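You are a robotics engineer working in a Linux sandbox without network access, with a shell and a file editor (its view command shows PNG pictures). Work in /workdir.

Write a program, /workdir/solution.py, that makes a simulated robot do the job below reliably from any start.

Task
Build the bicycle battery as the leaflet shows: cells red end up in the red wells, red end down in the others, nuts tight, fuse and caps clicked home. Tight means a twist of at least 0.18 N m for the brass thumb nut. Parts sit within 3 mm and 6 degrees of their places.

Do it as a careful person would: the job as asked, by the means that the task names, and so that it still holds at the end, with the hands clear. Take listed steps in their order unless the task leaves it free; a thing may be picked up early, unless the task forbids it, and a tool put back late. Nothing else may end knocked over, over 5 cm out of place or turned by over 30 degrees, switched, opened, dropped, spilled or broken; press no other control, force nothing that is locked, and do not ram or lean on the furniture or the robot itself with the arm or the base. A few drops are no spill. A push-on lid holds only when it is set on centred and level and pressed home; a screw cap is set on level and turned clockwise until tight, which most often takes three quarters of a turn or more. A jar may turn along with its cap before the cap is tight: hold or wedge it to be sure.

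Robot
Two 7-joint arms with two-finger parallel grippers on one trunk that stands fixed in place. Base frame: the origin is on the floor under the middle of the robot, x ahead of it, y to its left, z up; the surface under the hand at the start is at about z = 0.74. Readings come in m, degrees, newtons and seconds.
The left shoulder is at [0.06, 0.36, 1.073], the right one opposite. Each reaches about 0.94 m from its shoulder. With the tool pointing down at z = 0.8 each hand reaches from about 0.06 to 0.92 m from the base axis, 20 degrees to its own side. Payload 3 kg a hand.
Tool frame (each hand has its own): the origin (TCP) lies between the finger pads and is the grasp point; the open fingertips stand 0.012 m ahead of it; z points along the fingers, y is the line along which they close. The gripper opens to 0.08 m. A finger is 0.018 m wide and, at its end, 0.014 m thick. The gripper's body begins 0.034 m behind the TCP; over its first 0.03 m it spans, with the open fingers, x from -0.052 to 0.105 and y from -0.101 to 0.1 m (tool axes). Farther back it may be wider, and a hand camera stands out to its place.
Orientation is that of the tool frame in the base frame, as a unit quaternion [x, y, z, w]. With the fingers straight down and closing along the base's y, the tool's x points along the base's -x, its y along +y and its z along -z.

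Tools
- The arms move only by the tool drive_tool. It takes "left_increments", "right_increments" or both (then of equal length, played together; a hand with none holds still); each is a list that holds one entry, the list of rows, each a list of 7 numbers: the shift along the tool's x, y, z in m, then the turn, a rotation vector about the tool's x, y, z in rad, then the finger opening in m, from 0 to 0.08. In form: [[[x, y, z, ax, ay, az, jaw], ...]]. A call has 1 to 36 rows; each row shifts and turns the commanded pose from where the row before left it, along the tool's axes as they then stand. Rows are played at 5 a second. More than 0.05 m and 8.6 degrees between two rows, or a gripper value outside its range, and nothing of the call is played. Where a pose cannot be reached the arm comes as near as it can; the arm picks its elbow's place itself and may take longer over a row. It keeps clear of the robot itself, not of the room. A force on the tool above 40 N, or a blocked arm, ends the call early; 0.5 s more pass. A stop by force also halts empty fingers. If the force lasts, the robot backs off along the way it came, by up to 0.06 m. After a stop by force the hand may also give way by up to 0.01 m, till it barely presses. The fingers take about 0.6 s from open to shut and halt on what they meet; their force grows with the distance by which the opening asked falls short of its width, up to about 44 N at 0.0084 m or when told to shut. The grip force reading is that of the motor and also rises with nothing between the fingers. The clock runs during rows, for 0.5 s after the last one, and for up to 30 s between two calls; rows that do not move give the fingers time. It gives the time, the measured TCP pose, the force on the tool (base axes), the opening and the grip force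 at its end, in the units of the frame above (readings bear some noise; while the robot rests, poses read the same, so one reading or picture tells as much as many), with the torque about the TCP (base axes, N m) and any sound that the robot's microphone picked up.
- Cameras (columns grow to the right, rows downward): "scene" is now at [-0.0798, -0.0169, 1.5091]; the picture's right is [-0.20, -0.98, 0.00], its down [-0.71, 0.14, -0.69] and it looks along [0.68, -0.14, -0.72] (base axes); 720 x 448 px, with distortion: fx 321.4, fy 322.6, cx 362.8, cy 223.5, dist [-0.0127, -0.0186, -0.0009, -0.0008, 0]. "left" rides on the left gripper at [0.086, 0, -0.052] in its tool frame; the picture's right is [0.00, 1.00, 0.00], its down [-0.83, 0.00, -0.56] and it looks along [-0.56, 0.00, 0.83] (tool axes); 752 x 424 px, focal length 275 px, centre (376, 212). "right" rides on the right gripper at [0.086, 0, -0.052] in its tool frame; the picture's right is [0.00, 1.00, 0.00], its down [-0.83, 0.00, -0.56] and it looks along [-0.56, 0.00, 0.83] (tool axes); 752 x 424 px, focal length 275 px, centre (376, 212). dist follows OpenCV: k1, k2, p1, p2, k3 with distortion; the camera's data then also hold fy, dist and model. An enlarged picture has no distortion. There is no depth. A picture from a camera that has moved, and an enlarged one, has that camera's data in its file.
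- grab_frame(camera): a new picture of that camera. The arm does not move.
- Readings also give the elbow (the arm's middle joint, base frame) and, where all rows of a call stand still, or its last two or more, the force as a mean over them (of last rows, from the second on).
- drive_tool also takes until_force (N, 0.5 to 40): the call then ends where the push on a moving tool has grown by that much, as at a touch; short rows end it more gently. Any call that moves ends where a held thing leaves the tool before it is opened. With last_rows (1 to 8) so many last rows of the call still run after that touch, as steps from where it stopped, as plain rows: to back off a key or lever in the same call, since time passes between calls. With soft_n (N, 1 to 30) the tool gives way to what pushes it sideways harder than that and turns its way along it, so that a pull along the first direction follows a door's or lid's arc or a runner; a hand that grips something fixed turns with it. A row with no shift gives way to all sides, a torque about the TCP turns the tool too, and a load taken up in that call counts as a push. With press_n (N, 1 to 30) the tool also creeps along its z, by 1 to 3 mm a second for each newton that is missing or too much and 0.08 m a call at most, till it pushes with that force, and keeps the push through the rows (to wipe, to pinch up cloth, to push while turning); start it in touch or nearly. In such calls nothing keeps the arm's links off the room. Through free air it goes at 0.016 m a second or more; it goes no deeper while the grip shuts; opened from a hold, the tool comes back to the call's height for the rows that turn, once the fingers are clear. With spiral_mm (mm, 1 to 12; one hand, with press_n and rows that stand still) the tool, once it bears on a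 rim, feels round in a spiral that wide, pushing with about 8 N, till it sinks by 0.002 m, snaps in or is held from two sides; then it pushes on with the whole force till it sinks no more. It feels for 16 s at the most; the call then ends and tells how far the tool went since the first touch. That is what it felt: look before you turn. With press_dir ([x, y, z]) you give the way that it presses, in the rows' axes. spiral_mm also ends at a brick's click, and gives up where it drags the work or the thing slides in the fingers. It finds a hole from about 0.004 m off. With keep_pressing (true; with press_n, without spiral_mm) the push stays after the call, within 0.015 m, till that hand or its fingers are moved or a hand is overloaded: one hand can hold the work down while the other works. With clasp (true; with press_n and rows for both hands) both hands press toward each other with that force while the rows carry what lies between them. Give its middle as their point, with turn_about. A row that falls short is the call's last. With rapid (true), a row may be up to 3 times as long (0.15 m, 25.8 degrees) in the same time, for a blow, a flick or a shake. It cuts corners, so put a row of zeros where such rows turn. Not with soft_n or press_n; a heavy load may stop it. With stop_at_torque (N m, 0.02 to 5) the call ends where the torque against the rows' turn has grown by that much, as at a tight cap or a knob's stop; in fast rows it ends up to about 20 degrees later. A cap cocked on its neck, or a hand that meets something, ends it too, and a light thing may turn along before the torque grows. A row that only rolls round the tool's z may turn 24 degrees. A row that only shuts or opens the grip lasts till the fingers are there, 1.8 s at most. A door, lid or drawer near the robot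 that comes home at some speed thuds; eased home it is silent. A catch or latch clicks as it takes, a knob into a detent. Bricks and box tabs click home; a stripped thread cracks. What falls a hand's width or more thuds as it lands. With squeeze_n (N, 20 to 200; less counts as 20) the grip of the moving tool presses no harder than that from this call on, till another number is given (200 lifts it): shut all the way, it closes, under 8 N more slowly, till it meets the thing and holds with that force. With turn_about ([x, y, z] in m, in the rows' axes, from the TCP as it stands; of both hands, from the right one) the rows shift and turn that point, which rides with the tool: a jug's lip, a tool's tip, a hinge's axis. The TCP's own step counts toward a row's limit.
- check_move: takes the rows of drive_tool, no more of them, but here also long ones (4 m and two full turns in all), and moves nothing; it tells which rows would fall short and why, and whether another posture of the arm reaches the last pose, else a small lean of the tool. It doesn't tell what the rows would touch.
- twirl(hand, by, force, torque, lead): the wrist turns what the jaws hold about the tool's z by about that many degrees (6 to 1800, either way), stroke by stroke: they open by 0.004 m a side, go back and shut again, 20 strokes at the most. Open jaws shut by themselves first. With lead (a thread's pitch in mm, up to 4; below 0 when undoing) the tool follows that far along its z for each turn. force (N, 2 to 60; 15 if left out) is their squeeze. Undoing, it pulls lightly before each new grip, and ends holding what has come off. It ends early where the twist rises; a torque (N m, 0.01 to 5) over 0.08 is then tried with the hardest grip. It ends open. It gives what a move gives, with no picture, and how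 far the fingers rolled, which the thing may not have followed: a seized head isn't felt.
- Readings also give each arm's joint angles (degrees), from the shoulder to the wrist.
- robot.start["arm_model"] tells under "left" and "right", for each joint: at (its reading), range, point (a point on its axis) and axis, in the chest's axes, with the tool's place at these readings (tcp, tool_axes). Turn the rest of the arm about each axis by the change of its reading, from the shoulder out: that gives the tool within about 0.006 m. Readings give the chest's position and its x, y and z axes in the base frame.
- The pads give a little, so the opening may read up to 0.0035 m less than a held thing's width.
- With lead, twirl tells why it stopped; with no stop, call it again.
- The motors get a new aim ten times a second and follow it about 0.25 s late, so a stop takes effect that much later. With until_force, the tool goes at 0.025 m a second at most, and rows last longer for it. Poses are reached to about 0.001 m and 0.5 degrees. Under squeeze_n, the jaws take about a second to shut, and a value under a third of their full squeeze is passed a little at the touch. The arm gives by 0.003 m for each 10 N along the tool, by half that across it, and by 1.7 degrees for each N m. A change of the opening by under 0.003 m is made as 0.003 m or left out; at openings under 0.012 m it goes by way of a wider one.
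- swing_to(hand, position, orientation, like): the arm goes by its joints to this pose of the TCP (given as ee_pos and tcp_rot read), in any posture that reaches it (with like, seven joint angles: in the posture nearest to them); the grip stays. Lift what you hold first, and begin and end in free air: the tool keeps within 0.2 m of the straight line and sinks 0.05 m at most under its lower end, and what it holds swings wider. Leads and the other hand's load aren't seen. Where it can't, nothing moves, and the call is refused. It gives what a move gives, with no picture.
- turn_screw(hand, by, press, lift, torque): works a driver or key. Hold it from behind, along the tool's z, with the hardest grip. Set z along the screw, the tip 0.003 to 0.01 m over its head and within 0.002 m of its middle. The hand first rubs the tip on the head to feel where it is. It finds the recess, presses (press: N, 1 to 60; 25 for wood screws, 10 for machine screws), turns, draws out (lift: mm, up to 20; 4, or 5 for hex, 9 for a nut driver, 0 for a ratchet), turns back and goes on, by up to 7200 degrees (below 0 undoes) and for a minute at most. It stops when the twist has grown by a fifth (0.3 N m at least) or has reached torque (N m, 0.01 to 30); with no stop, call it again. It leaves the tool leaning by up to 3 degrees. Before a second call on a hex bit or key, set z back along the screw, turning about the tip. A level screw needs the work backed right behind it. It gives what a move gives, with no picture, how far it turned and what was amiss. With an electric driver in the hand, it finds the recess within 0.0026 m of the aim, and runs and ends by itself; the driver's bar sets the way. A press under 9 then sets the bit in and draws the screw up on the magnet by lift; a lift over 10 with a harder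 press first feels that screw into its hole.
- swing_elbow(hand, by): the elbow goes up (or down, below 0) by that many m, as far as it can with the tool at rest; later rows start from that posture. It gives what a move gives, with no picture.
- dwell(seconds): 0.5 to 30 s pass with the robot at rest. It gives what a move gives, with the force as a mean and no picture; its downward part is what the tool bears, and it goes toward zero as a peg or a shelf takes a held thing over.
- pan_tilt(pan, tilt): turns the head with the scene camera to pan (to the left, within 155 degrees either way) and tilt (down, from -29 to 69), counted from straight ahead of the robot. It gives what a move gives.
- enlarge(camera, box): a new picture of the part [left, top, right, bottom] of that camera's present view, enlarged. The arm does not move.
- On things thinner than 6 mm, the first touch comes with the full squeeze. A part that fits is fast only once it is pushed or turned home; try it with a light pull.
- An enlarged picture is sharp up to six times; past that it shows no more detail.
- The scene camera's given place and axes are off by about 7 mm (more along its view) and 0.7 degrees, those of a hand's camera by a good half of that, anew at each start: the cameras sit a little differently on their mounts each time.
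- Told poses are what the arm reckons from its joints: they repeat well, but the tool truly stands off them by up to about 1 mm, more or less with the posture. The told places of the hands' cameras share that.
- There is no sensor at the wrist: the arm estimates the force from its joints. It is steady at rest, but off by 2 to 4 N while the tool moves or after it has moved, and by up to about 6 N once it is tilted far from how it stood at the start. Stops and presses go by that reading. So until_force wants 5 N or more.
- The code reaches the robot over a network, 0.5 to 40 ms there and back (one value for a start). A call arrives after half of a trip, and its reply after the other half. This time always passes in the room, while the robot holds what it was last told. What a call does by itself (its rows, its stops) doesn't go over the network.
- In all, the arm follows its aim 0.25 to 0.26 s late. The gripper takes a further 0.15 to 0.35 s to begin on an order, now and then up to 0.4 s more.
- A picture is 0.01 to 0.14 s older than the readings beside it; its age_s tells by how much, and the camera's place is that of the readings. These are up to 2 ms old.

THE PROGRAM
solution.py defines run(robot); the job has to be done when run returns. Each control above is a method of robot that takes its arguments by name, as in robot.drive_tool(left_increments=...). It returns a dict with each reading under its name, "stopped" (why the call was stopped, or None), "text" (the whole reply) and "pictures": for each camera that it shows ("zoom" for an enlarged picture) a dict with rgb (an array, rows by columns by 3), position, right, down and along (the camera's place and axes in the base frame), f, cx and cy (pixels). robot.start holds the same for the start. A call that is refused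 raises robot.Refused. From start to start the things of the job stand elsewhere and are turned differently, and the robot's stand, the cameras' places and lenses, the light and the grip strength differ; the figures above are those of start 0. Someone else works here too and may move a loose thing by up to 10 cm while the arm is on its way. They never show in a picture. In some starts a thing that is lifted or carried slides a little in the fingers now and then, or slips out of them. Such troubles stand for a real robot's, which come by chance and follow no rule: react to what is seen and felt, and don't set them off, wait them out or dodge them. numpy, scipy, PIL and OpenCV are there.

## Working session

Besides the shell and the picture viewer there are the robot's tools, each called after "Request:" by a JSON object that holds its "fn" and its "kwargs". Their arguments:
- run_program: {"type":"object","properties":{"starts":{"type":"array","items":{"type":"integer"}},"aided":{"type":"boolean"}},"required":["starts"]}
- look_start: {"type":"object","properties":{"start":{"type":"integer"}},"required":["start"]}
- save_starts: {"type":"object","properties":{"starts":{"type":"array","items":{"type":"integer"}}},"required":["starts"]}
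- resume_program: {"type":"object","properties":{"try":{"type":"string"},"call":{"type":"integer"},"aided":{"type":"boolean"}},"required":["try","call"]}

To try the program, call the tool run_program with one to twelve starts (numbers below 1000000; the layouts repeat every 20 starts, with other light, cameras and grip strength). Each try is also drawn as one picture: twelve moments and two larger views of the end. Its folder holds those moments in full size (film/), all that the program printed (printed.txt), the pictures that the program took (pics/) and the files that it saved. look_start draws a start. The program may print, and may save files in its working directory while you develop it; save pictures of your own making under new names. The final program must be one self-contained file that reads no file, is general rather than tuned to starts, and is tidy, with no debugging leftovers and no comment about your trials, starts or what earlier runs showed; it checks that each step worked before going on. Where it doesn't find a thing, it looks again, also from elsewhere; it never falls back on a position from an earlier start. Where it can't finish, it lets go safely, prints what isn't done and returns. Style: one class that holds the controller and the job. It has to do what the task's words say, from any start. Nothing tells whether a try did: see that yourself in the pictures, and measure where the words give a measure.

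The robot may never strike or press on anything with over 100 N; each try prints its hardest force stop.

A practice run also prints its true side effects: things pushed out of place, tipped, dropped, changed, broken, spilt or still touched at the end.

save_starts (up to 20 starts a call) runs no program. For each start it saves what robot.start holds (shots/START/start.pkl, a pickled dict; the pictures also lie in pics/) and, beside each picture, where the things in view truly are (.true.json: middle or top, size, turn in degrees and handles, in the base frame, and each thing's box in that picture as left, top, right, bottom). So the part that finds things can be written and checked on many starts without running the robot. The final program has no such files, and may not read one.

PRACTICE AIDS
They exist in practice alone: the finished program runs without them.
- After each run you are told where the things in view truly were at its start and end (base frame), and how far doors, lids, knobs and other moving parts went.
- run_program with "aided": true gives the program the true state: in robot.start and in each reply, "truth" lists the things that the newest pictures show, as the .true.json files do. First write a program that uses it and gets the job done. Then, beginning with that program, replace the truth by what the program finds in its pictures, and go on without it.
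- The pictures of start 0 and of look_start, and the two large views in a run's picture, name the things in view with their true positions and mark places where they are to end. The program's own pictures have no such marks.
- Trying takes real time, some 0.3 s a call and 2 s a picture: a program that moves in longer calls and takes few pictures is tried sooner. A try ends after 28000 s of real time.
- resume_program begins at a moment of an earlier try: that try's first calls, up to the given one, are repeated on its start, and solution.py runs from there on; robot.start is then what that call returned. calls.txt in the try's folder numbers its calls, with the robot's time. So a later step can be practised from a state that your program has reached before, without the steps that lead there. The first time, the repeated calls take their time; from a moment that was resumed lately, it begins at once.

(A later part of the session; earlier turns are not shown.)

```bash
cd /workdir; sed -n 298,468p src/e_job.py
```

```text
            return 0.0
        return 0.8 ** sum(map(thing.is_like, self.doubts))

    def calibrate(self):
        """Finds how each hand's camera sits on its mount, from pictures of the base."""
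        for hand in sorted(HANDS, key=lambda hand: hand not in self.out):
            arm, views = self.arm[hand], []
            bearing, away = arm.bearing(self.base), norm(self.base[:2, 3] - arm.shoulder[:2])
            for turn, height, back in ((0, 230, 150), (-85, 270, 0), (-85, 160, 0), (85, 160, 0), (85, 270, 0)):
                place = at(*arm.shoulder[:2], TABLE + height, bearing) @ at(min(away - 20, 720) - back)
                tool = place @ downward(turn)
                self.travel(hand, raised(tool, self.terrain().lift([tool], self.bulk(hand), 20)[0]), jaw=80)
                views.append(self.close_up(hand, (self.base, self.battery()), rim=15))
            found = fit_mount(views, Thing("base", self.base, (6, 6, 5, 0.3, 0.3, 3), self.battery()))
            if found.support < 0.5:
                raise Trouble("the base is not where it was seen")
            self.base, self.mount[hand] = found.pose, views[0].mount
        for view in sum(self.sweeps, []):
            view.mount = self.mount[view.hand]
        self.identify()
        self.calibrated = True

    def locate_battery(self, hand, kind):
        """Looks at the battery. Gives its pose by the part on which a part of this kind sits."""
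        view = self.close_up(hand, (self.base, self.battery()))
        others = [thing.body for thing in self.things] + [self.held_body()] * self.holds(hand)
        whole = fit([view], self.battery(), self.base, (3, 3, 0.3, 0.05, 0.05, 2), 4, others)
        if whole.support < 0.35:
            raise Trouble("the battery is not where it was seen")
        parts = [(name, placed(SHAPE[name], seat)) for name, seat in [("base", at())] + self.built]
        host = SITS_ON.get(kind, "base")
        others += [(whole.pose, shape) for name, shape in parts if name != host]
        found = fit([view], dict(parts)[host], whole.pose, (0.6, 0.6, 0.2, 0.05, 0.05, 0.4), 1.2, others)
        self.base = at(*whole.pose[:2, 3], TABLE, yaw_of(whole.pose))
        return at(*found.pose[:2, 3], TABLE, yaw_of(found.pose))

    # ------------------------------------------------------------------------------- planning

    def ways(self, kind, frames, holds, terrain, aim):
        """For each hand and grip, the best way to "take", "leave" or "seat" a part in one of these poses."""
        handling, options, best = HANDLING[kind], [], {}
        easy_lift, most_slant = (handling.drop, handling.lean) if aim == "seat" else (handling.slack, 50)
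        most_lift = (10 if aim == "leave" else easy_lift) + (self.load is not None)
        wound = 170 if (aim, kind) == ("seat", "nut") else 0
        for index, grip in enumerate(holds):
            tools = [(frame, frame @ grip.tool) for frame in frames if slant_of(frame @ grip.tool) <= most_slant
                     and in_bounds(carry(frame @ grip.tool, (0, 0, -200)))]
            if not tools:
                continue
            slants = np.radians([slant_of(tool) for _, tool in tools])
            floor = np.maximum(TABLE + 13 * np.cos(slants) + 8 * np.sin(slants) - [t[2, 3] for _, t in tools], 0)
            points = hand_points(min(grip.width + handling.play, 80))
            lifts = np.array([terrain.lift([tool for _, tool in tools], points, margin) for margin in MARGINS])
            costs = np.array(list(MARGINS.values()))[:, None] + 2 * (lifts - floor) / (easy_lift + 2) + 5 * slants
            costs[lifts > floor + most_lift] = np.inf
            options += [(index, Way(cost.min() + grip.cost, frame, tool, lift[cost.argmin()]))
                        for (frame, tool), cost, lift in zip(tools, costs.T, lifts.T) if cost.min() < np.inf]
        for hand, arm in self.arm.items() if options else []:
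            tools = [raised(way.tool, lift) for _, way in options for lift in (way.lift, 965 - way.tool[2, 3])]
            rooms = arm.solve(tools)[1].reshape(-1, 2).min(1)
            for (index, way), room in zip(options, rooms):
                wrist = abs(arm.heading(way.tool) - arm.bearing(way.tool) - wound)
                failures = sum(one == hand and norm(twist(inv(tool) @ way.tool)[[0, 1, 3, 4, 5]]) < 20
                               for one, tool in self.balked)
                cost = way.cost + max(0, 25 - room) / 4 + wrist / 60 + 10 * failures
                if room > 6 and ((hand, index) not in best or cost < best[hand, index].cost):
                    best[hand, index] = way._replace(cost=cost)
        return best

    def ways_at(self, frame, holds, terrain, aim):
        kind = self.todo[0][0]
        return self.ways(kind, [frame @ turn for turn in symmetries(kind)], holds, terrain, aim)

    def seat_costs(self):
        """For each hand and grip, what it costs to put the next part on a seat."""
        terrain, costs = self.terrain(), {}
        for kind, seat in self.seats():
            for key, way in self.ways_at(self.base @ seat, grips(kind), terrain, "seat").items():
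                costs[key] = min(costs.get(key, np.inf), way.cost)
        return costs

    def rests(self):
        """Poses in which the next part can be left on a free place of the table."""
        kind = self.todo[0][0]
        room = CELL * cv2.distanceTransform(np.uint8(self.free & (self.terrain().height <= TABLE)), cv2.DIST_L2, 5)
        size = max(math.hypot(SHAPE[kind][0].half_x, SHAPE[kind][0].half_y), 25)
        merit = np.where(room > size + 12, np.minimum(room - size, 60), -np.inf)
        merit -= np.linalg.norm(PLACES - (480, 0), axis=2) / 6
        lies = [] if kind == "fuse" else [at(yaw=yaw) for yaw in range(0, 180, 180 if SHAPE[kind][0].round else 45)]
        lies += [at(yaw=yaw) @ tipped(kind, by) for by in TIPPED.get(kind, ()) for yaw in range(0, 360, 45)]
        frames = []
        while merit.max() > -np.inf and len(frames) < 4 * len(lies):
            place = PLACES[np.unravel_index(merit.argmax(), MAP_SIZE)]
            frames += [at(*place, TABLE) @ lie for lie in lies]
            merit[np.linalg.norm(PLACES - place, axis=2) < 110] = -np.inf
        return frames

    def relays(self, costs):
        """Each rest with the cost of going on from it. Lowers the grips' costs by going over rests."""
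        terrain, frames, holds = self.terrain(), self.rests(), grips(self.todo[0][0])
        takes, leaves = ([self.ways_at(frame, holds, terrain, aim) for frame in frames] for aim in ("take", "leave"))
        for _ in range(3):
            onward = [min((way.cost + costs.get(key, np.inf) + 15 for key, way in ways.items()), default=np.inf)
                      for ways in takes]
            for ways, cost in zip(leaves, onward):
                for key, way in ways.items():
                    costs[key] = min(costs.get(key, np.inf), way.cost + cost)
        return frames, onward

    def load_way(self, frames, aim):
        """The best way to bring the load into one of these poses, or None."""
        hand, kind, held, width = self.load
        return self.ways(kind, frames, [Grip(inv(held), width, 0)], self.terrain(), aim).get((hand, 0))

    # --------------------------------------------------------------------------- taking a part

    def best_pick(self):
        """The part, hand, grip and way that do the next step most easily, or None. Strays come first."""
        holds, onward = grips(self.todo[0][0]), self.seat_costs()
        picks = [(thing, key, way) for thing in self.loose()
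                 for key, way in self.ways_at(thing.pose, holds, self.terrain(thing), "take").items()]
        if picks and not any(key in onward for _, key, _ in picks):
            self.relays(onward)
        totals = [way.cost + onward.get(key, np.inf) + 3 * (key[0] not in self.out) - 100 * (thing.spread is ASKEW)
                  for thing, key, way in picks]
        if min(totals, default=np.inf) == np.inf:
            return None
        thing, (hand, index), way = picks[np.argmin(totals)]
        return thing, hand, holds[index], way

    def look_closely(self, hand, thing, views):
        """Takes one more picture of a part and corrects its pose by all of them."""
        views.append(self.close_up(hand, thing.body, rim=6 if views else 18))
        found = thing.inspect(views, self.bodies(thing), *(2, 0) if views[1:] else (5, 12))
        if (found.support < 0.45 or not has_its_colour(thing.kind, found.pose, views[-1])
                or self.trust(Thing(thing.kind, found.pose)) == 0):
            self.doubts.append(thing)
            raise Trouble("it is not where it was seen")
        thing.pose = found.pose

    def visit(self, thing):
        """Looks at a part from right over it."""
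        above = Grip(at(z=CLEAR + 20) @ downward(), 70, 0)
        frames = [at(*thing.middle[:2], 0, yaw) for yaw in FULL_TURN]
        ways = self.ways(thing.kind, frames, [above], self.terrain(), "take")
        if ways:
            (hand, _), way = min(ways.items(), key=lambda item: item[1].cost)
            self.travel(hand, way.tool, jaw=80)
            self.look_closely(hand, thing, [])

    def take(self):
        pick = self.best_pick()
        if pick is None:
            for thing in self.loose():
                self.visit(thing)
            pick = self.best_pick()
        if pick is None:
            if any(self.nudge(thing) for thing in self.loose()):
                raise Trouble("it had to be pushed into the open")
            self.doubts += self.loose()
            raise Trouble("no hand can take it")
        thing, hand, grip, way = pick
        thing.pose, views = way.frame, []
        self.travel(hand, way.tool, jaw=grip.width + HANDLING[thing.kind].play)
        for height in (25, 0):
            self.look_closely(hand, thing, views)
            way = self.ways(thing.kind, [thing.pose], [grip], self.terrain(thing), "take").get((hand, 0))
            if way is None:
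                return
            self.lower(hand, raised(way.tool, way.lift + height), force=10 if height else 7)
        self.grasp(hand, thing, grip)
```

```bash
cd /workdir; cat src/d_arm.py; cat dev/nuts; cat dev/log.py
```

```text
# -------------------------------------------------------------------------------------- the arms


class Arm:
    """The kinematics of one arm, from the robot's own model of it."""

    def __init__(self, model, chest):
        self.rest = np.array(model["at"], float)
        self.limits = np.array(model["range"], float)
        self.points = carry(chest, 1000 * np.array(model["point"]))
        self.axes = np.array(model["axis"]) @ chest[:3, :3].T
        self.axes /= np.linalg.norm(self.axes, axis=1, keepdims=True)
        self.tool = pose(1000 * np.array(model["tcp"]))
        self.tool[:3, :3] = Rotation.from_matrix(np.array(model["tool_axes"]).T).as_matrix()
        self.tool = chest @ self.tool
        self.shoulder = self.points[0]
        self.senses = np.sign(self.axes[[0, 6], 2])

    def forward(self, joints):
        """For rows of joint angles: the tool's poses and the joints' points and axes."""
        turn, shift = np.tile(np.eye(3), (len(joints), 1, 1)), np.zeros((len(joints), 3))
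        points, axes = [], []
        for point, axis, angle in zip(self.points, self.axes, (joints - self.rest).T):
            points.append(turn @ point + shift)
            axes.append(turn @ axis)
            turn = turn @ Rotation.from_rotvec(angle[:, None] * axis, degrees=True).as_matrix()
            shift = points[-1] - turn @ point
        tools = np.tile(np.eye(4), (len(joints), 1, 1))
        tools[:, :3, :3], tools[:, :3, 3] = turn, shift
        return tools @ self.tool, np.stack(points, 1), np.stack(axes, 1)

    def bearing(self, tcp):
        return math.degrees(math.atan2(tcp[1, 3] - self.shoulder[1], tcp[0, 3] - self.shoulder[0]))

    def heading(self, tcp):
        """The tool's yaw, counted the way that the wrist can turn to it."""
        middle = self.bearing(tcp) + self.senses[1] * self.limits[6].mean()
        return middle + wrap(yaw_of(tcp) - middle)

    def solve(self, goals):
        """Easy postures for the goals, and by how many degrees each keeps off the joints' limits."""
        goals = np.array(goals)
        joints = np.array([[self.senses[0] * self.bearing(g), 25, 0, 105, 0, 45,
                            self.senses[1] * (self.heading(g) - self.bearing(g))] for g in goals])
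        low, high = self.limits[:, 0].copy(), self.limits[:, 1]
        low[3] = 28
        for ease in [0.3] * 24 + [0] * 6:
            tools, points, axes = self.forward(joints)
            turn = Rotation.from_matrix(goals[:, :3, :3] @ tools[:, :3, :3].transpose(0, 2, 1)).as_rotvec()
            miss = np.c_[(goals - tools)[:, :3, 3] / 300, turn]
            slope = np.concatenate([np.cross(axes, tools[:, None, :3, 3] - points) / 300, axes], 2)
            wish = np.maximum(low + 35 - joints, 0) - np.maximum(joints - high + 35, 0)
            wish = ease * np.radians(2 * wish - joints * (0, 0, 1, 0, 0.5, 0, 0))
            pull = np.linalg.solve(slope.transpose(0, 2, 1) @ slope + 0.003 * np.eye(6),
                                   (miss - np.einsum("nj,njk->nk", wish, slope))[..., None])
            step = np.degrees(wish + (slope @ pull)[..., 0])
            joints += step / np.maximum(np.abs(step).max(1, keepdims=True) / 20, 1)
            joints = np.clip(joints, low, high)
        room = np.minimum(joints - low, high - joints).min(1)
        return joints, np.where(np.linalg.norm(miss, axis=1) < 0.004, room, -1.0)

    def drawn_in(self, tcp):
        """The same attitude of the tool, at a distance from the shoulder at which the arm moves freely."""
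        out = tcp[:2, 3] - self.shoulder[:2]
        return at(*(out * (560 / norm(out) - 1))) @ tcp

    def path(self, start, goal, step, turn=8.4):
        """Poses from start to goal, a row apart."""
        first, last = self.heading(start), self.heading(goal)
        leaning = at(yaw=-first) @ start
        lean = twist(inv(leaning) @ at(yaw=-last) @ goal)[3:]
        shift = goal[:3, 3] - start[:3, 3]
        count = max(1, math.ceil(max(norm(shift) / step, (abs(last - first) + norm(lean)) / turn)))
        poses = []
        for share in np.arange(1, count + 1) / count:
            poses.append(at(yaw=first + share * (last - first)) @ leaning @ pose(turn=share * lean))
            poses[-1][:3, 3] = start[:3, 3] + share * shift
        return poses


#!/usr/bin/env python3
import sys,re
for l in open(f'/workdir/runs/{sys.argv[1]}/log.txt'):
    if 'GRASP nut' in l: print('\n'+l.strip()[:150])
    elif 'INSERT nut' in l or l.startswith('nut:') or 'DONE nut' in l: print('\n'+l.strip()[:150])
    elif 'twist' in l: print(' tw'+re.search(r'twist (\S+)',l)[1]+' y'+l.split('yaw ')[1].strip(),end=' |')
    elif 'screw_down' in l and 'play' in l: print(' '+('' if 'ok=True' in l else 'STOP')+'z'+re.search(r'z=([\d.]+)',l)[1],end='')


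import pickle, sys, time, traceback, builtins
LOGF=open('log.txt','w')
def print(*a,**k):
    builtins.print(*a,file=LOGF,flush=True)
    if a and str(a[0]).startswith(('Not done','The battery is b','PART','CRASH')): builtins.print(*a)
np.set_printoptions(precision=2, suppress=True, linewidth=220)
LENS = np.array([[0, -0.8290, -0.5592, 86], [1, 0, 0, 0], [0, -0.5592, 0.8290, -52], [0, 0, 0, 1]])
LOG={'views':[],'fits':[],'states':[]}; CALLS=[0]; QUIET=[False]
_fit=fit
def fit(views,shape,guess,spread,reach,bodies=(),axes=np.eye(4),mount_spread=None):
    r=_fit(views,shape,guess,spread,reach,bodies,axes,mount_spread)
    if not QUIET[0]:
        f=sys._getframe(1)
        while f.f_code.co_name in('locate','best_of','<listcomp>','<genexpr>') or f.f_code.co_name=='fit_mount': f=f.f_back
        LOG['fits'].append(dict(tag=f.f_code.co_name,views=[v.n for v in views],shape=[tuple(p) for p in shape],guess=guess,pose=r.pose,support=r.support,count=r.count,spread=tuple(spread),reach=reach,axes=axes,mount=views[0].mount,bodies=[(a,[tuple(p) for p in b]) for a,b in bodies]))
        d=twist(inv(guess)@r.pose)
        print(f"      fit#{len(LOG['fits'])-1} {f.f_code.co_name} v{views[-1].n} s={r.support:.2f} n={r.count} d={r.pose[:3,3]-guess[:3,3]} r={d[3:]}")
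    return r
class Counting:
    def __init__(s,r): s.r=r; s.start=r.start; s.Refused=r.Refused; CALLS[0]=CALL0
    def __getattr__(s,n):
        def call(**k):
            CALLS[0]+=1
            try: return getattr(s.r,n)(**k)
            except s.Refused as e: print('   REFUSED',n,e); raise
        return call
KEEP=('mount','calibrated','out','base','wood','free','jaw')
class Dev(Job):
    def p(s,*a): print(f"[{s.reading['time_s']:.0f}s c{CALLS[0]}]",*a)
    def picture(s,hand,window=None):
        v=super().picture(hand,window); v.n=len(LOG['views']); d=dict(v.__dict__)
        d['rgb']=cv2.imencode('.jpg',v.rgb.astype(np.uint8),[cv2.IMWRITE_JPEG_QUALITY,96,cv2.IMWRITE_JPEG_SAMPLING_FACTOR,cv2.IMWRITE_JPEG_SAMPLING_FACTOR_444])[1]; d['call']=CALLS[0]; d['tag']=sys._getframe(2).f_code.co_name
        LOG['views'].append(d); return v
    def note(s,reply):
        super().note(reply)
        t=[l for l in reply['text'].split('\n') if l and not l.startswith(('left_','right_','chest','head','time_s','right joints','left joints','stopped in row'))]
        if t: print('      >>',[l[:200] for l in t])
    def play(s,h,poses,**k):
        ok=super().play(h,poses,**k); f=sys._getframe(1)
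        while f.f_code.co_name in('move','roll','set_jaw'): f=f.f_back
        if not ok or k: print(f"      play c{CALLS[0]} {f.f_code.co_name} {h} ok={ok} {k} z={s.tcp(h)[2,3]:.1f} err={s.tcp(h)[:3,3]-poses[-1][:3,3]} rot={twist(inv(poses[-1])@s.tcp(h))[3:]} F={s.reading[h+'_contact_force']} T={s.reading[h+'_ft_torque']} jaw={s.opening(h):.1f}/{s.reading[h+'_gripper_force']:.0f}N {str(s.reading['stopped'])[:90]}")
        return ok
    def swing(s,h,g):
        q=s.reading[h+'_joint angles']; super().swing(h,g); s.p('   swing',h,q,'->',s.reading[h+'_joint angles'])
    def identify(s):
        QUIET[0]=True; t=time.process_time()
        try: m=super().identify()
        finally: QUIET[0]=False
        s.p(f'identify {time.process_time()-t:.0f}s missing',dict(+m),'base',None if s.base is None else (s.base[:2,3],round(yaw_of(s.base),1)))
        print('      '+' '.join(f"{t.kind[:3]}{t.quality*100:.0f}({t.middle[0]:.0f},{t.middle[1]:.0f})" for t in s.things)); s.snap('identify'); return m
    def calibrate(s):
        super().calibrate(); s.p('calibrated',{h:np.r_[m[:3,3],twist(inv(LENS)@m)[3:]] for h,m in s.mount.items()}); s.snap('calibrated')
    def grasp(s,h,thing,grip):
        s.p('GRASP',thing.kind,h,'at',thing.middle,'tilt %.0f slant %.0f'%(tilt_of(thing.pose),slant_of(s.tcp(h))),'grip',twist(grip.tool)[:3],'q',np.round(s.reading[h+'_joint angles'])); super().grasp(h,thing,grip)
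    def insert(s,way,step):
        s.p('INSERT',step[0],step[1][:2,3],'cost %.1f lift %.1f slant %.0f'%(way.cost,way.lift,slant_of(way.tool)),'held',(s.load.pose@at(z=HANDLING[step[0]].height))[:3,3]); super().insert(way,step)
    def let_go(s):
        l=s.load
        if l: a=np.array(s.reading[l.hand+'_ft_torque'])
        super().let_go()
        if l and l.kind=='nut': print('      >> twist %.2f'%(a[2]-s.reading[l.hand+'_ft_torque'][2]),a-s.reading[l.hand+'_ft_torque'],'yaw %.1f'%yaw_of(s.base))
    def nudge(s,thing):
        s.snap('nudge'); s.p('NUDGE',thing.kind,thing.middle); r=super().nudge(thing); s.p('   nudged',r); return r
    def take(s):
        if any(t.spread is ASKEW for t in s.loose()) and 'holder'!=s.todo[0][0]!='board': s.p('STRAYS',[(round(t.quality,2),t.middle.round().tolist(),round(tilt_of(t.pose))) for t in s.loose() if t.spread is ASKEW]); s.snap('stray')
        super().take()
    def set_down(s,*a):
        s.p('SET DOWN',s.load.kind); super().set_down(*a); s.snap('set down')
    def confirm(s,h,step):
        super().confirm(h,step); s.p('DONE',step[0],len(s.built),'base',s.base[:2,3],round(yaw_of(s.base),1)); s.snap('done '+step[0])
    def snap(s,tag):
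        st={k:getattr(s,k) for k in KEEP}; st.update(things=[(t.kind,t.pose,t.spread is ASKEW) for t in s.things],built=[[x is b for x in STEPS].index(True) for b in s.built],load=s.load and tuple(s.load))
        import zlib
        LOG['states'].append((CALLS[0],tag,zlib.compress(pickle.dumps(st))))
    def restore(s,blob):
        import zlib,base64
        st=pickle.loads(zlib.decompress(base64.b64decode(blob)))
        for k in KEEP: setattr(s,k,st[k])
        s.things=[Thing(k,p,ASKEW if a else LEVEL) for k,p,a in st['things']]; s.built=[STEPS[i] for i in st['built']]; s.todo=[x for i,x in enumerate(STEPS) if i not in st['built']]
        s.load=st['load'] and Load(*st['load'])
        if abs(s.mount['left'][0,3])<20: s.mount={h:LENS@m for h,m in s.mount.items()}; s.calibrated=False
        first=[True]; survey=s.survey
        def skip():
            if first[0] and (s.loose() or s.load) and not RESURVEY: first[0]=False; s.mapped=True
            else: survey()
        s.survey=skip
TRIES=8; CALL0=0; STATE=None; RESURVEY=False; EXPERIMENT=None
def run(robot):
    j=Dev(Counting(robot)); t=time.time()
    if STATE: j.restore(STATE)
    try: EXPERIMENT(j) if EXPERIMENT else j.run()
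    except Exception: print('CRASH',traceback.format_exc())
    finally: pickle.dump(LOG,open('log.pkl','wb')); j.p('END real %.0fs cpu %.0fs'%(time.time()-t,time.process_time()))
```

```bash
cd /workdir; cat src/c_parts.py
```

```text
# ------------------------------------------------------------------------------------- the hand

HANDS = {"left": 1, "right": -1}
ENDS = (-1, 1)


def fingers(jaw, margin=0.0):
    """The two fingers in the tool frame."""
    return [box(width + 2 * margin, thick + 2 * margin, low, high + margin, y=side * (jaw + thick) / 2)
            for side in ENDS for width, thick, low, high in ((18, 14, -8, 12), (21, 26, -40, -8))]


def hand_points(jaw):
    """Points on the fingers, the gripper's body, its camera and the wrist, with a little room."""
    points = [(x, side * (jaw / 2 + y), z) for side in ENDS for x in (-8, 0, 8)
              for y, z in ((0, 13), (6, 13), (12, 13), (14, 6), (0, 0), (17, -4), (22, -12), (26, -24))]
    points += grid(range(-24, 25, 8), np.linspace(-100, 100, 26), [-30])
    points += grid(range(-52, -30, 7), range(-48, 49, 8), [-41])
    points += grid(range(56, 106, 7), range(-24, 25, 8), [-43]) + grid([110], range(-24, 25, 8), (-55, -70))
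    points += grid((-32, 32), np.linspace(-100, 100, 26), [-50]) + grid((-24, 0, 24), (-104, 104), (-50, -80))
    points += ring(62, -75, 32) + ring(65, -130, 24) + ring(130, -200, 32)
    return np.array(points, float)


# ------------------------------------------------------------------------------------- the parts

TABLE, TRAY_TOP, WOOD_TOP = 740.0, 745.5, 757.0
PITCH, STUD_X, POST_X, THREAD = 25.0, 74.0, 21.0, 1.25
WELLS = [(PITCH * (a - 2), PITCH * (b - 0.5), (a + b) % 2 == 0) for a in range(5) for b in range(2)]

SHAPE = {
    "leaflet": [box(431, 322, -2, 0, y=161)],
    "base": [box(176, 59, 0, 7.8), box(169.3, 52.7, 7.8, 30)]
            + [rod(3.95, 30, 120.8, e * STUD_X) for e in ENDS] + [rod(3.05, 122, 122, e * STUD_X) for e in ENDS]
            + [rod(11.8 if red else 11.45, 30, 30, x, y) for x, y, red in WELLS],
    "red cell": [rod(10.5, 0.8, 68.4), rod(8.45, -0.1, -0.1), rod(5.3, 69.3, 69.3)],
    "blue cell": [rod(10.5, 1.6, 69.2), rod(5.3, 0.7, 0.7), rod(8.45, 70, 70)],
    "spacer": [rod(8, 0, 36), rod(4.5, 0, 0), rod(4.5, 36, 36)],
    "holder": [box(169.3, 52.6, 0, 12)] + [rod(5.2, 12, 12, e * STUD_X) for e in ENDS]
              + [rod(11.7, 12, 12, x, y) for x, y, _ in WELLS],
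    "board": [box(166, 48, 0, 8), box(24, 10, 8, 16), box(16, 3.3, 16, 16)]
             + [rod(4.5, 8, 8, e * STUD_X) for e in ENDS]
             + [box(10.3, 7.4, 8.2, 8.2, PITCH * k, e * 16.5) for k in range(-2, 3) for e in ENDS],
    "fuse": [box(18.9, 5.2, 6.6, 19)] + [box(5.4, 0.8, 0, 6.6, e * 4.6) for e in ENDS],
    "cover": [box(176, 59.6, 0, 107)] + [rod(4.4, 107, 107, e * STUD_X) for e in ENDS]
             + [rod(r, low, high, e * POST_X) for e in ENDS
                for r, low, high in ((6.35, 107, 113), (5.6, 114, 114), (2.6, 114, 114))],
    "nut": [rod(12.1, 0.8, 11.3), rod(11.43, 12, 12), rod(4.24, 12, 12)],
    "cap": [rod(9.8, 0, 13.2), rod(9, 14, 14)],
}

# The leaflet's steps: each part with its seat in the base's frame. A "red cell" is one that is to
# stand red end up, a "blue cell" one that is to stand red end down.
STEPS = ([("red cell", at(x, y, 8)) for x, y, red in WELLS if red]
         + [("blue cell", at(x, y, 8)) for x, y, red in WELLS if not red]
         + [("spacer", at(e * STUD_X, 0, 30)) for e in ENDS]
         + [("holder", at(z=66)), ("board", at(z=78)), ("fuse", at(z=87.4)), ("cover", at(z=8))]
         + [("nut", at(e * STUD_X, 0, 115)) for e in ENDS]
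         + [("cap", at(e * POST_X, 0, 115)) for e in ENDS])
SITS_ON = {"fuse": "board", "cap": "cover"}

# How a part is handled. height: the grasp point over its underside; play: the room around it in
# the open jaws; slack: how much higher it may be taken; entry: how far over its seat it first
# meets the battery; drop: how far over its seat it may be let go; lean: how far the tool may lean
# at the seat; aside: how far it is held to the side so that the camera sees the battery; push: the
# force in N with which it is set on.
Handling = namedtuple("Handling", "height play squeeze slack entry drop lean aside push")
HANDLING = {
    "red cell": Handling(69, 10, 30, 1, 22, 16.5, 25, 0, 7),
    "blue cell": Handling(69, 10, 30, 1, 22, 16.5, 25, 0, 7),
    "spacer": Handling(39, 12, 30, 1, 92, 55, 50, 0, 7),
    "holder": Handling(13.5, 10, 30, 5, 56, 8, 30, 115, 7),
    "board": Handling(21, 10, 30, 3, 44, 4, 25, 115, 7),
    "fuse": Handling(20, 12, 40, 2.5, 6.6, 5, 50, 0, 18),
    "cover": Handling(101, 18, 40, 1, 82, 1, 25, 170, 7),
    "nut": Handling(13.5, 12, 40, 1, 7, 6, 4, 0, 6),
    "cap": Handling(14, 12, 30, 1, 7, 1, 25, 0, 24),
}


# By how much a part may be tipped when it is left on the table. A flat one then drops onto a face.
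TIPPED = {"red cell": [90], "blue cell": [90], "spacer": [90], "fuse": [90], "nut": [25], "cap": [25, 112]}


def symmetries(kind):
    """The turns about its own z that leave a part as it is."""
    return [at(yaw=yaw) for yaw in range(0, 360, 15 if SHAPE[kind][0].round else 180)]


Grip = namedtuple("Grip", "tool width cost")


def grips(kind):
    """The ways to hold a part: the tool's pose in the part's frame, the jaws' width, a cost."""
    body, height = SHAPE[kind][0], HANDLING[kind].height
    middle, result = (body.low + body.high) / 2, []
    if body.round or kind == "fuse":
        for lean in (0, 20, -20, 45, -45, 90, -90, 135, -135):
            z = middle + (height - middle) * max(0, math.cos(math.radians(lean)))
            result.append(Grip(at(z=z) @ downward(90, lean), 2 * body.half_x, 1 + min(abs(lean), 30) / 5))
    if body.round:
        for end in ENDS:
            result.append(Grip(at(z=middle) @ pose(turn=(90 * end, 0, 0)), body.high - body.low + 1.5, 12))
    elif kind == "fuse":
        for turn, lean, face in product((0, 22, -22, 68, -68, 90), (70, 90, 110), ENDS):
            tool = at(z=10) @ pose(turn=(0, turn, 0)) @ downward(90, face * lean)
            result.append(Grip(tool, 19 if turn in (0, 90) else 24, 8 if turn == 0 else 10 if turn == 90 else 14))
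        result += grips_across(body, height, [0], [0])
    elif kind == "cover":
        result += grips_across(body, height, (0, 45, -45), [0])
    elif kind == "holder":
        result += grips_across(body, height, (0, 25, -25, 50, -50, 70, -70), (0, 11, -11, 22, -22))
    else:
        result += grips_across(SHAPE[kind][1], height, [0], [0])
        result += [Grip(at(z=1.5, yaw=90) @ tool, 24, cost + 3) for tool, _, cost in result]
        result += grips_across(body, 13, (0, 35, -35, 68, -68), (0, 11, -11), cost=10)
    return result


def grips_across(block, height, shifts, rolls, cost=0):
    """Grips across a block's width: shifted along it, leaning, and rolled about its length."""
    result = []
    for shift, lean, roll in product(shifts, (0, 12, -12, 24, -24, 36, -36, 48, -48), rolls):
        deeper = block.half_y * abs(math.sin(math.radians(roll))) - 8 * abs(math.sin(math.radians(lean)))
        tool = at(shift, 0, height - deeper) @ pose(turn=(roll, 0, 0)) @ downward(0, lean)
        result.append(Grip(tool, 2 * block.half_y, cost + abs(shift) / 12 + abs(lean) / 5 + abs(roll) / 1.5))
    return result


# --------------------------------------------------------------------------- how the things look

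# Ranges of hue, saturation and brightness, with the table's green brought to TABLE_COLOUR.
TABLE_COLOUR = np.array([89, 112, 88])
COLOURS = {
    "table": (72, 175, 0.08, 0.48, 0.15, 0.8),
    "green": (110, 160, 0.42, 1, 0.12, 9),
    "dark": (-60, 300, 0, 1, 0, 0.28),
    "red": (-25, 14, 0.38, 1, 0.2, 9),
    "orange": (14, 42, 0.55, 1, 0.55, 9),
    "wood": (17, 40, 0.3, 0.7, 0.3, 9),
    "brass": (20, 85, 0.12, 1, 0.3, 9),
    "yellow": (42, 78, 0.2, 1, 0.5, 9),
    "blue": (175, 225, 0.22, 1, 0.15, 9),
    "white": (-60, 300, 0, 0.24, 0.62, 9),
    "grey": (-60, 300, 0, 0.22, 0.31, 0.85),
}

# A way in which a thing may be found: its pose over a point of the table, the turns to try, how
# uncertain that pose is, the spots at which it shows colours (after "no": doesn't show them), and
# how much a match counts.
Look = namedtuple("Look", "kind rest yaws spread spots weight", defaults=[1.0])
LEVEL, RACKED, ASKEW = (6, 6, 1, 0.1, 0.1, 6), (6, 6, 3, 0.1, 0.1, 6), (8, 8, 10, 12, 12, 4)
SLOTTED = (6, 6, 2, 3, 2, 10)
HALF_TURN, FULL_TURN = range(0, 180, 4), range(0, 360, 15)


def tipped(kind, by=90):
    """A part that is tipped over by this angle, on the origin."""
    frame = pose(turn=(by, 0, 0))
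    points = corners(frame, SHAPE[kind][:1])
    return at(*-points.mean(0)[:2], -points[:, 2].min()) @ frame


def red_end(z):
    return {"red": ring(8, z), "white grey dark": ring(2, z, 4), "no red": ring(16, z)}


def blue_end(z):
    return {"blue": ring(9.7, z), "white grey": ring(5, z) + ring(1, z, 4), "no white": ring(14, z)}


def cell_side(red, blue):
    return {"red": grid((-5, 5), [0], [red]), "blue": grid((-5, 5), [0], blue),
            "no red blue": grid((-17, 17), [0], (8, 35, 62))}


LEAFLET = Look("leaflet", pose(turn=(57, 0, 0)), range(-130, -49, 2), (12, 12, 1, 1, 1, 2), {
    "white grey": grid(range(-200, 201, 50), (6, 45), [0]) + grid((-210, 210), (25, 65), [0]),
    "table dark": grid(range(-200, 201, 50), [-14], [0]) + grid((-226, 226), (10, 40, 70), [0]),
    "no table": grid(range(-175, 176, 50), (10, 30), [0])})

# What is found by one list of looks is taken out of the pictures before the next is tried.
LOOKS = [[
    Look("cover", at(), HALF_TURN, LEVEL, {
        "dark grey": border(82, 24, 107) + grid((-45, 0, 45), [0], [107]),
        "no table": border(82, 24, 107),
        "grey white red": [(x + e * POST_X, y, z) for e in ENDS for x, y, z in ring(4, 114, 4)],
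        "dark": [(x + e * POST_X, y, z) for e in ENDS for x, y, z in ring(12, 107, 4)]}),
    Look("holder", at(z=12), HALF_TURN, ASKEW, {
        "orange wood": grid((-80, -68, 68, 80), (-18, -9, 9, 18), [12])
                       + grid((-37.5, -12.5, 12.5, 37.5), (-22, 0, 22), [12]),
        "no orange": border(91, 33, 12),
        "no wood": [(x, y, 12) for x, y, _ in WELLS]}),
    Look("board", at(z=12), HALF_TURN, ASKEW, {
        "green": grid((-78, -63, 63, 78), (-18, -9, 9, 18), [8]) + grid((-37, -12, 12, 37), (-17, 17), [8]),
        "no green": border(90, 31, 8) + grid((-8, 0, 8), [0], [16])}),
], [
    Look("red cell", at(z=4), [0], RACKED, red_end(69.3)),
    Look("blue cell", at(z=4), [0], RACKED, blue_end(70)),
], [
    Look("red cell", tipped("red cell"), FULL_TURN, LEVEL, cell_side(63, (8, 28, 48))),
    Look("blue cell", tipped("blue cell"), FULL_TURN, LEVEL, cell_side(7, (22, 42, 62))),
    Look("red cell", tipped("red cell", 180), [0], LEVEL, blue_end(0)),
    Look("blue cell", tipped("blue cell", 180), [0], LEVEL, red_end(0.7)),
], [
    Look("spacer", at(), [0], LEVEL, {
        "white": ring(6.3, 36), "no white": ring(1, 36, 4), "no white wood": ring(12, 36)}),
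    Look("spacer", at(), [0], LEVEL, {"white": ring(6.3, 36), "no white": ring(1, 36, 4) + ring(12, 36, 4)}, 0.75),
    Look("spacer", tipped("spacer"), FULL_TURN[:12], LEVEL, {
        "white": grid((-4, 4), [0], (4, 13, 23, 32)),
        "no white": grid((-14, 14), [0], (6, 30)) + grid([0], [0], (-8, 44))}, 0.85),
    Look("nut", at(), [0], LEVEL, {
        "brass white": ring(8, 12), "dark table": ring(1, 12, 4), "table dark": ring(19, 12)}),
    Look("nut", at(), [0], LEVEL, {
        "yellow white": ring(8, 12), "no yellow white": ring(1, 12, 4) + ring(17, 12, 4)}, 0.75),
    Look("nut", tipped("nut"), FULL_TURN[:12], LEVEL, {
        "brass": grid((-7, 0, 7), [8], (3, 9)),
        "no brass": grid((-17, 17), [0], [6]) + grid((-6, 6), [0], (-7, 19))}, 0.7),
    Look("cap", at(), [0], LEVEL, {"red": ring(7, 14) + ring(2, 14, 4), "no red blue": ring(15, 14)}),
    Look("cap", tipped("cap"), FULL_TURN, LEVEL, {
        "red": grid((-7, 0, 7), [0], (3, 11)),
        "no red": grid((-14, 14), [0], [7]) + grid([0], [0], (-5, 19))}, 0.8),
    Look("fuse", tipped("fuse"), FULL_TURN, LEVEL, {
        "yellow": grid((-6, 0, 6), [2.6], (9.5, 16)), "white grey": grid((-4.6, 4.6), [0], [3.5]),
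        "no yellow wood": grid((-15, 15), [2.6], [13]) + grid((-5, 5), [2.6], (0, 24))}),
    Look("fuse", tipped("fuse"), FULL_TURN, LEVEL, {
        "yellow": grid((-6, 0, 6), [2.6], (9.5, 16)),
        "no yellow": grid((-15, 15), [2.6], [13]) + grid((-5, 5), [2.6], (2, 24))}, 0.75),
    *[Look("fuse", at(z=8.4), yaws, SLOTTED, {
        "yellow white": grid((-5, 0, 5), [0], [19]), "brass white": grid((-19, 0, 19), (-16, 16), [6.6]),
        "no brass": border(32, 29, 6.6)}) for yaws in (range(0, 90, 10), range(90, 180, 10))],
]]


def battery_look(built, last):
    """How the battery looks with these steps built; last is its pose when it was last seen."""
    tops = [(x, y, 78 if any(norm(seat[:2, 3] - (x, y)) < 1 for _, seat in built) else 30, red)
            for x, y, red in WELLS]
    spots = {"grey white blue" if built else "grey white": border(80, 24, 30) + grid((-68, 68), (-15, 15), [30]),
             "red": [(x, y + e * 7, z) for x, y, z, red in tops if red for e in ENDS],
             "no red": [(x, y, z) for x, y, z, red in tops if not red]}
    for (kind, seat), look in product(built, LOOKS[0]):
        if kind == look.kind:
            spots = {colours: carry(seat, places) for colours, places in look.spots.items()}
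    yaws = range(0, 360, 4) if last is None else yaw_of(last) + np.arange(-88, 89, 4)
    return Look("base", at(), yaws, LEVEL, spots)
```

```bash
cd /workdir; grep -n "screw_down\|twist\|GRASP nut\|INSERT nut\|swing\|^nut" runs/026_start108/log.txt | cut -c1-330 | sed -n 1,60p
```

```text
256:[430s c274]    swing right [-13.8, 27.5, 41.6, 48.6, -7.1, 135.5, 24.5] -> [9.6, 23.7, 1.8, 48.3, 6.2, 135.6, 14.7]
257:[438s c285]    swing left [7.2, -49.1, -29.4, 135.5, -21.7, 89.8, 17.1] -> [-36.7, -40.8, 0.1, 136.7, 0.0, 84.2, -6.6]
260:[477s c303]    swing left [-5.2, -2.1, 37.8, 99.7, 8.9, 115.1, 13.8] -> [13.5, -1.7, 19.5, 99.7, 8.6, 115.0, 14.5]
1243:[854s c499]    swing left [6.9, -49.0, -29.3, 135.8, -21.4, 89.4, 17.1] -> [-36.7, -41.0, 0.2, 137.1, 0.2, 83.9, -6.3]
1252:[876s c509]    swing left [8.4, 10.2, 41.3, 131.2, -61.0, 63.7, -46.5] -> [49.5, 7.7, -1.0, 131.7, -55.6, 58.7, -49.4]
1263:[900s c525]    swing left [75.1, 44.1, -52.6, 106.7, 11.1, 8.9, 37.5] -> [48.9, 31.4, -26.2, 103.1, -49.1, 15.6, 80.5]
1309:[961s c557] GRASP nut right at [512.55 141.92 747.19] tilt 0 slant 0 grip [ 0.   0.  13.5] q [ 38.  49.  10.  94. -13.  38.  11.]
1312:[964s c560] INSERT nut [74.  0.] cost 1.1 lift 0.0 slant 0 held [-0.77 -0.02  0.86]
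1320:      play c571 screw_down right ok=True {'stop_at_torque': 0.3} z=875.7 err=[ 0.1  -0.02  0.59] rot=[-0.05 -0.1   0.07] F=[0.3, 0.9, 0.5] T=[-0.14, 0.06, 0.09] jaw=24.0/44N None
1321:      >> twist 0.00 [-0.06 -0.03  0.  ] yaw -84.1
1327:      play c581 screw_down right ok=True {'stop_at_torque': 0.3} z=873.7 err=[-0.43 -0.97  0.72] rot=[0.02 0.17 0.54] F=[-0.4, -2.5, 0.2] T=[0.01, 0.0, 0.08] jaw=24.0/44N None
1328:      >> twist 0.02 [ 0.14 -0.04  0.02] yaw -84.6
1334:      play c591 screw_down right ok=True {'stop_at_torque': 0.3} z=872.7 err=[1.46 0.38 0.72] rot=[0.15 0.07 0.41] F=[0.0, 2.8, 0.2] T=[0.11, 0.15, -0.03] jaw=24.0/44N None
1335:      >> twist -0.04 [ 0.19 -0.07 -0.04] yaw -85.1
1341:      play c600 screw_down right ok=True {'stop_at_torque': 0.3} z=872.3 err=[ 0.89 -0.51  0.62] rot=[-0.09 -0.04 -0.02] F=[-0.7, -0.7, 0.8] T=[-0.01, -0.06, 0.02] jaw=23.5/44N None
1342:      >> twist -0.03 [-0.2   0.05 -0.03] yaw -85.3
1348:      play c608 screw_down right ok=True {'stop_at_torque': 0.3} z=870.6 err=[-0.14 -0.56  0.82] rot=[0.06 0.03 0.13] F=[-1.2, -3.2, -1.3] T=[0.02, -0.11, 0.01] jaw=22.5/44N None
1349:      >> twist -0.05 [-0.02  0.01 -0.05] yaw -85.3
1355:      play c618 screw_down right ok=True {'stop_at_torque': 0.3} z=870.6 err=[0.42 0.32 0.82] rot=[-0.07 -0.02 -0.35] F=[0.0, 0.4, 1.4] T=[-0.06, 0.12, 0.06] jaw=22.5/44N None
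1356:      >> twist -0.03 [ 0.    0.   -0.03] yaw -85.6
1362:      play c628 screw_down right ok=True {'stop_at_torque': 0.3} z=869.7 err=[ 1.29 -0.84  0.72] rot=[ 0.02 -0.2   0.55] F=[-0.5, 4.0, -0.9] T=[-0.13, 0.03, -0.05] jaw=22.5/44N None
1363:      >> twist -0.11 [-0.09  0.13 -0.11] yaw -85.6
1369:      play c638 screw_down right ok=False {'stop_at_torque': 0.3} z=868.9 err=[-1.07  0.14  1.42] rot=[  0.9   0.7 122.8] F=[-1.6, 2.7, 1.1] T=[-0.37, -0.12, -0.3] jaw=22.5/44N stopped in row 5 (right hand): the torque grew by the amount asked; the commanded pose is 
1370:      >> twist 0.53 [0.03 0.   0.53] yaw -86.3
1378:[1112s c648] GRASP nut left at [556.6  222.03 746.84] tilt 0 slant 0 grip [ 0.   0.  13.5] q [ 15.  31.   0. 132.  -0.  18.   1.]
1381:[1116s c651] INSERT nut [-74.   0.] cost 2.5 lift 0.0 slant 1 held [-0.2  -0.1  -0.24]
1389:      play c660 screw_down left ok=True {'stop_at_torque': 0.3} z=875.7 err=[ 0.43 -0.04  0.75] rot=[ 0.03  0.11 -0.14] F=[-3.9, 3.2, 0.1] T=[-0.12, -0.01, 0.11] jaw=24.0/44N None
1390:      >> twist 0.00 [0.06 0.06 0.  ] yaw -86.2
1399:      play c670 screw_down left ok=False {'stop_at_torque': 0.3} z=874.1 err=[-0.2  -0.01  0.61] rot=[-0.04 -0.09 24.9 ] F=[1.0, 0.3, -0.1] T=[0.06, -0.03, 0.25] jaw=24.0/44N None
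1400:      >> twist -0.03 [-0.12  0.06 -0.03] yaw -86.6
1409:      play c681 screw_down left ok=False {'stop_at_torque': 0.3} z=875.5 err=[-0.21 -0.27  0.51] rot=[ 0.18  0.2  24.19] F=[2.9, -0.6, 0.4] T=[-0.02, -0.05, 0.26] jaw=23.8/44N None
1410:      >> twist 0.02 [-0.02  0.07  0.02] yaw -86.4
1419:      play c692 screw_down left ok=False {'stop_at_torque': 0.3} z=876.1 err=[-0.31 -0.45  0.61] rot=[ 0.12  0.04 23.99] F=[2.9, -1.1, 1.5] T=[0.12, 0.01, 0.16] jaw=22.5/44N None
1420:      >> twist 0.00 [-0.07  0.07  0.  ] yaw -86.5
1429:      play c703 screw_down left ok=False {'stop_at_torque': 0.3} z=875.7 err=[-0.08 -0.22  0.52] rot=[-0.02 -0.04 23.89] F=[-1.1, 0.2, -1.1] T=[0.01, -0.23, 0.07] jaw=23.5/44N None
1430:      >> twist 0.00 [0.02 0.01 0.  ] yaw -86.3
1439:      play c714 screw_down left ok=False {'stop_at_torque': 0.3} z=875.6 err=[ 0.14 -0.17  0.61] rot=[-0.06  0.15 24.7 ] F=[-2.1, -1.9, 1.8] T=[0.04, -0.22, 0.12] jaw=24.0/44N None
1440:      >> twist -0.02 [-0.12 -0.02 -0.02] yaw -86.1
1449:      play c725 screw_down left ok=False {'stop_at_torque': 0.3} z=874.8 err=[0.34 0.04 0.61] rot=[ 0.   -0.11 24.6 ] F=[0.9, 0.8, -0.5] T=[-0.15, 0.02, 0.18] jaw=23.5/44N None
1450:      >> twist -0.01 [ 0.03  0.   -0.01] yaw -86.3
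1459:      play c734 screw_down left ok=False {'stop_at_torque': 0.3} z=875.8 err=[ 0.13 -0.01  0.61] rot=[-0.02  0.07 24.5 ] F=[-0.5, -1.0, -0.9] T=[0.05, -0.12, 0.17] jaw=22.5/44N None
1460:      >> twist 0.00 [-0.12 -0.08  0.  ] yaw -86.3
1469:      play c741 screw_down left ok=False {'stop_at_torque': 0.3} z=875.7 err=[-0.21  0.08  0.51] rot=[-0.14  0.02 24.8 ] F=[-1.6, -0.6, 1.6] T=[-0.14, -0.07, 0.11] jaw=23.8/44N None
1470:      >> twist -0.01 [-0.08 -0.13 -0.01] yaw -86.3
1479:      play c752 screw_down left ok=False {'stop_at_torque': 0.3} z=876.1 err=[0.38 0.35 0.51] rot=[-0.03 -0.18 24.7 ] F=[1.5, 2.5, 1.1] T=[-0.22, -0.04, 0.16] jaw=24.0/44N None
1480:      >> twist 0.03 [ 0.   -0.13  0.03] yaw -86.3
1489:      play c763 screw_down left ok=False {'stop_at_torque': 0.3} z=875.9 err=[ 0.35 -0.    0.61] rot=[-0.09 -0.07 24.9 ] F=[0.3, -1.1, 2.3] T=[0.0, -0.01, 0.17] jaw=22.7/44N None
1490:      >> twist 0.06 [-0.06  0.01  0.06] yaw -86.1
1499:      play c770 screw_down left ok=False {'stop_at_torque': 0.3} z=874.5 err=[-0.26 -0.11  0.51] rot=[-0.07 -0.02 24.7 ] F=[-0.2, -0.5, -1.1] T=[-0.03, -0.12, 0.2] jaw=23.5/45N None
1500:      >> twist -0.02 [-0.01  0.02 -0.02] yaw -86.1
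1509:      play c781 screw_down left ok=False {'stop_at_torque': 0.3} z=875.3 err=[-0.22 -0.    0.61] rot=[ 0.  0. 25.] F=[-0.1, 1.6, 0.4] T=[-0.07, -0.38, 0.15] jaw=24.0/44N None
1510:      >> twist 0.11 [0.14 0.02 0.11] yaw -86.1
1519:      play c790 screw_down left ok=False {'stop_at_torque': 0.3} z=875.3 err=[-0.3   0.05  0.61] rot=[ 0.03  0.11 24.7 ] F=[2.9, 0.6, 1.0] T=[-0.12, -0.14, 0.09] jaw=23.2/44N None
1520:      >> twist -0.03 [-0.07  0.12 -0.03] yaw -86.0
1529:      play c801 screw_down left ok=False {'stop_at_torque': 0.3} z=875.9 err=[-0.19  0.03  0.61] rot=[ 0.   0.  24.7] F=[-0.5, 0.1, 2.2] T=[-0.04, -0.12, 0.07] jaw=22.5/44N None
1530:      >> twist 0.00 [-0.02  0.01  0.  ] yaw -86.0
1539:      play c809 screw_down left ok=False {'stop_at_torque': 0.3} z=874.5 err=[-0.32 -0.41  0.51] rot=[-0.09  0.07 24.8 ] F=[0.8, -0.6, -1.5] T=[-0.11, -0.18, 0.09] jaw=23.8/44N None
1540:      >> twist 0.00 [0.01 0.01 0.  ] yaw -85.6
1541:nut: it doesn't get tight
1542:[1293s c814]    swing left [68.0, 79.7, -89.6, 77.9, 79.8, 91.7, 107.6] -> [-3.5, 41.8, 32.7, 82.2, -24.0, 62.8, -208.9]
```

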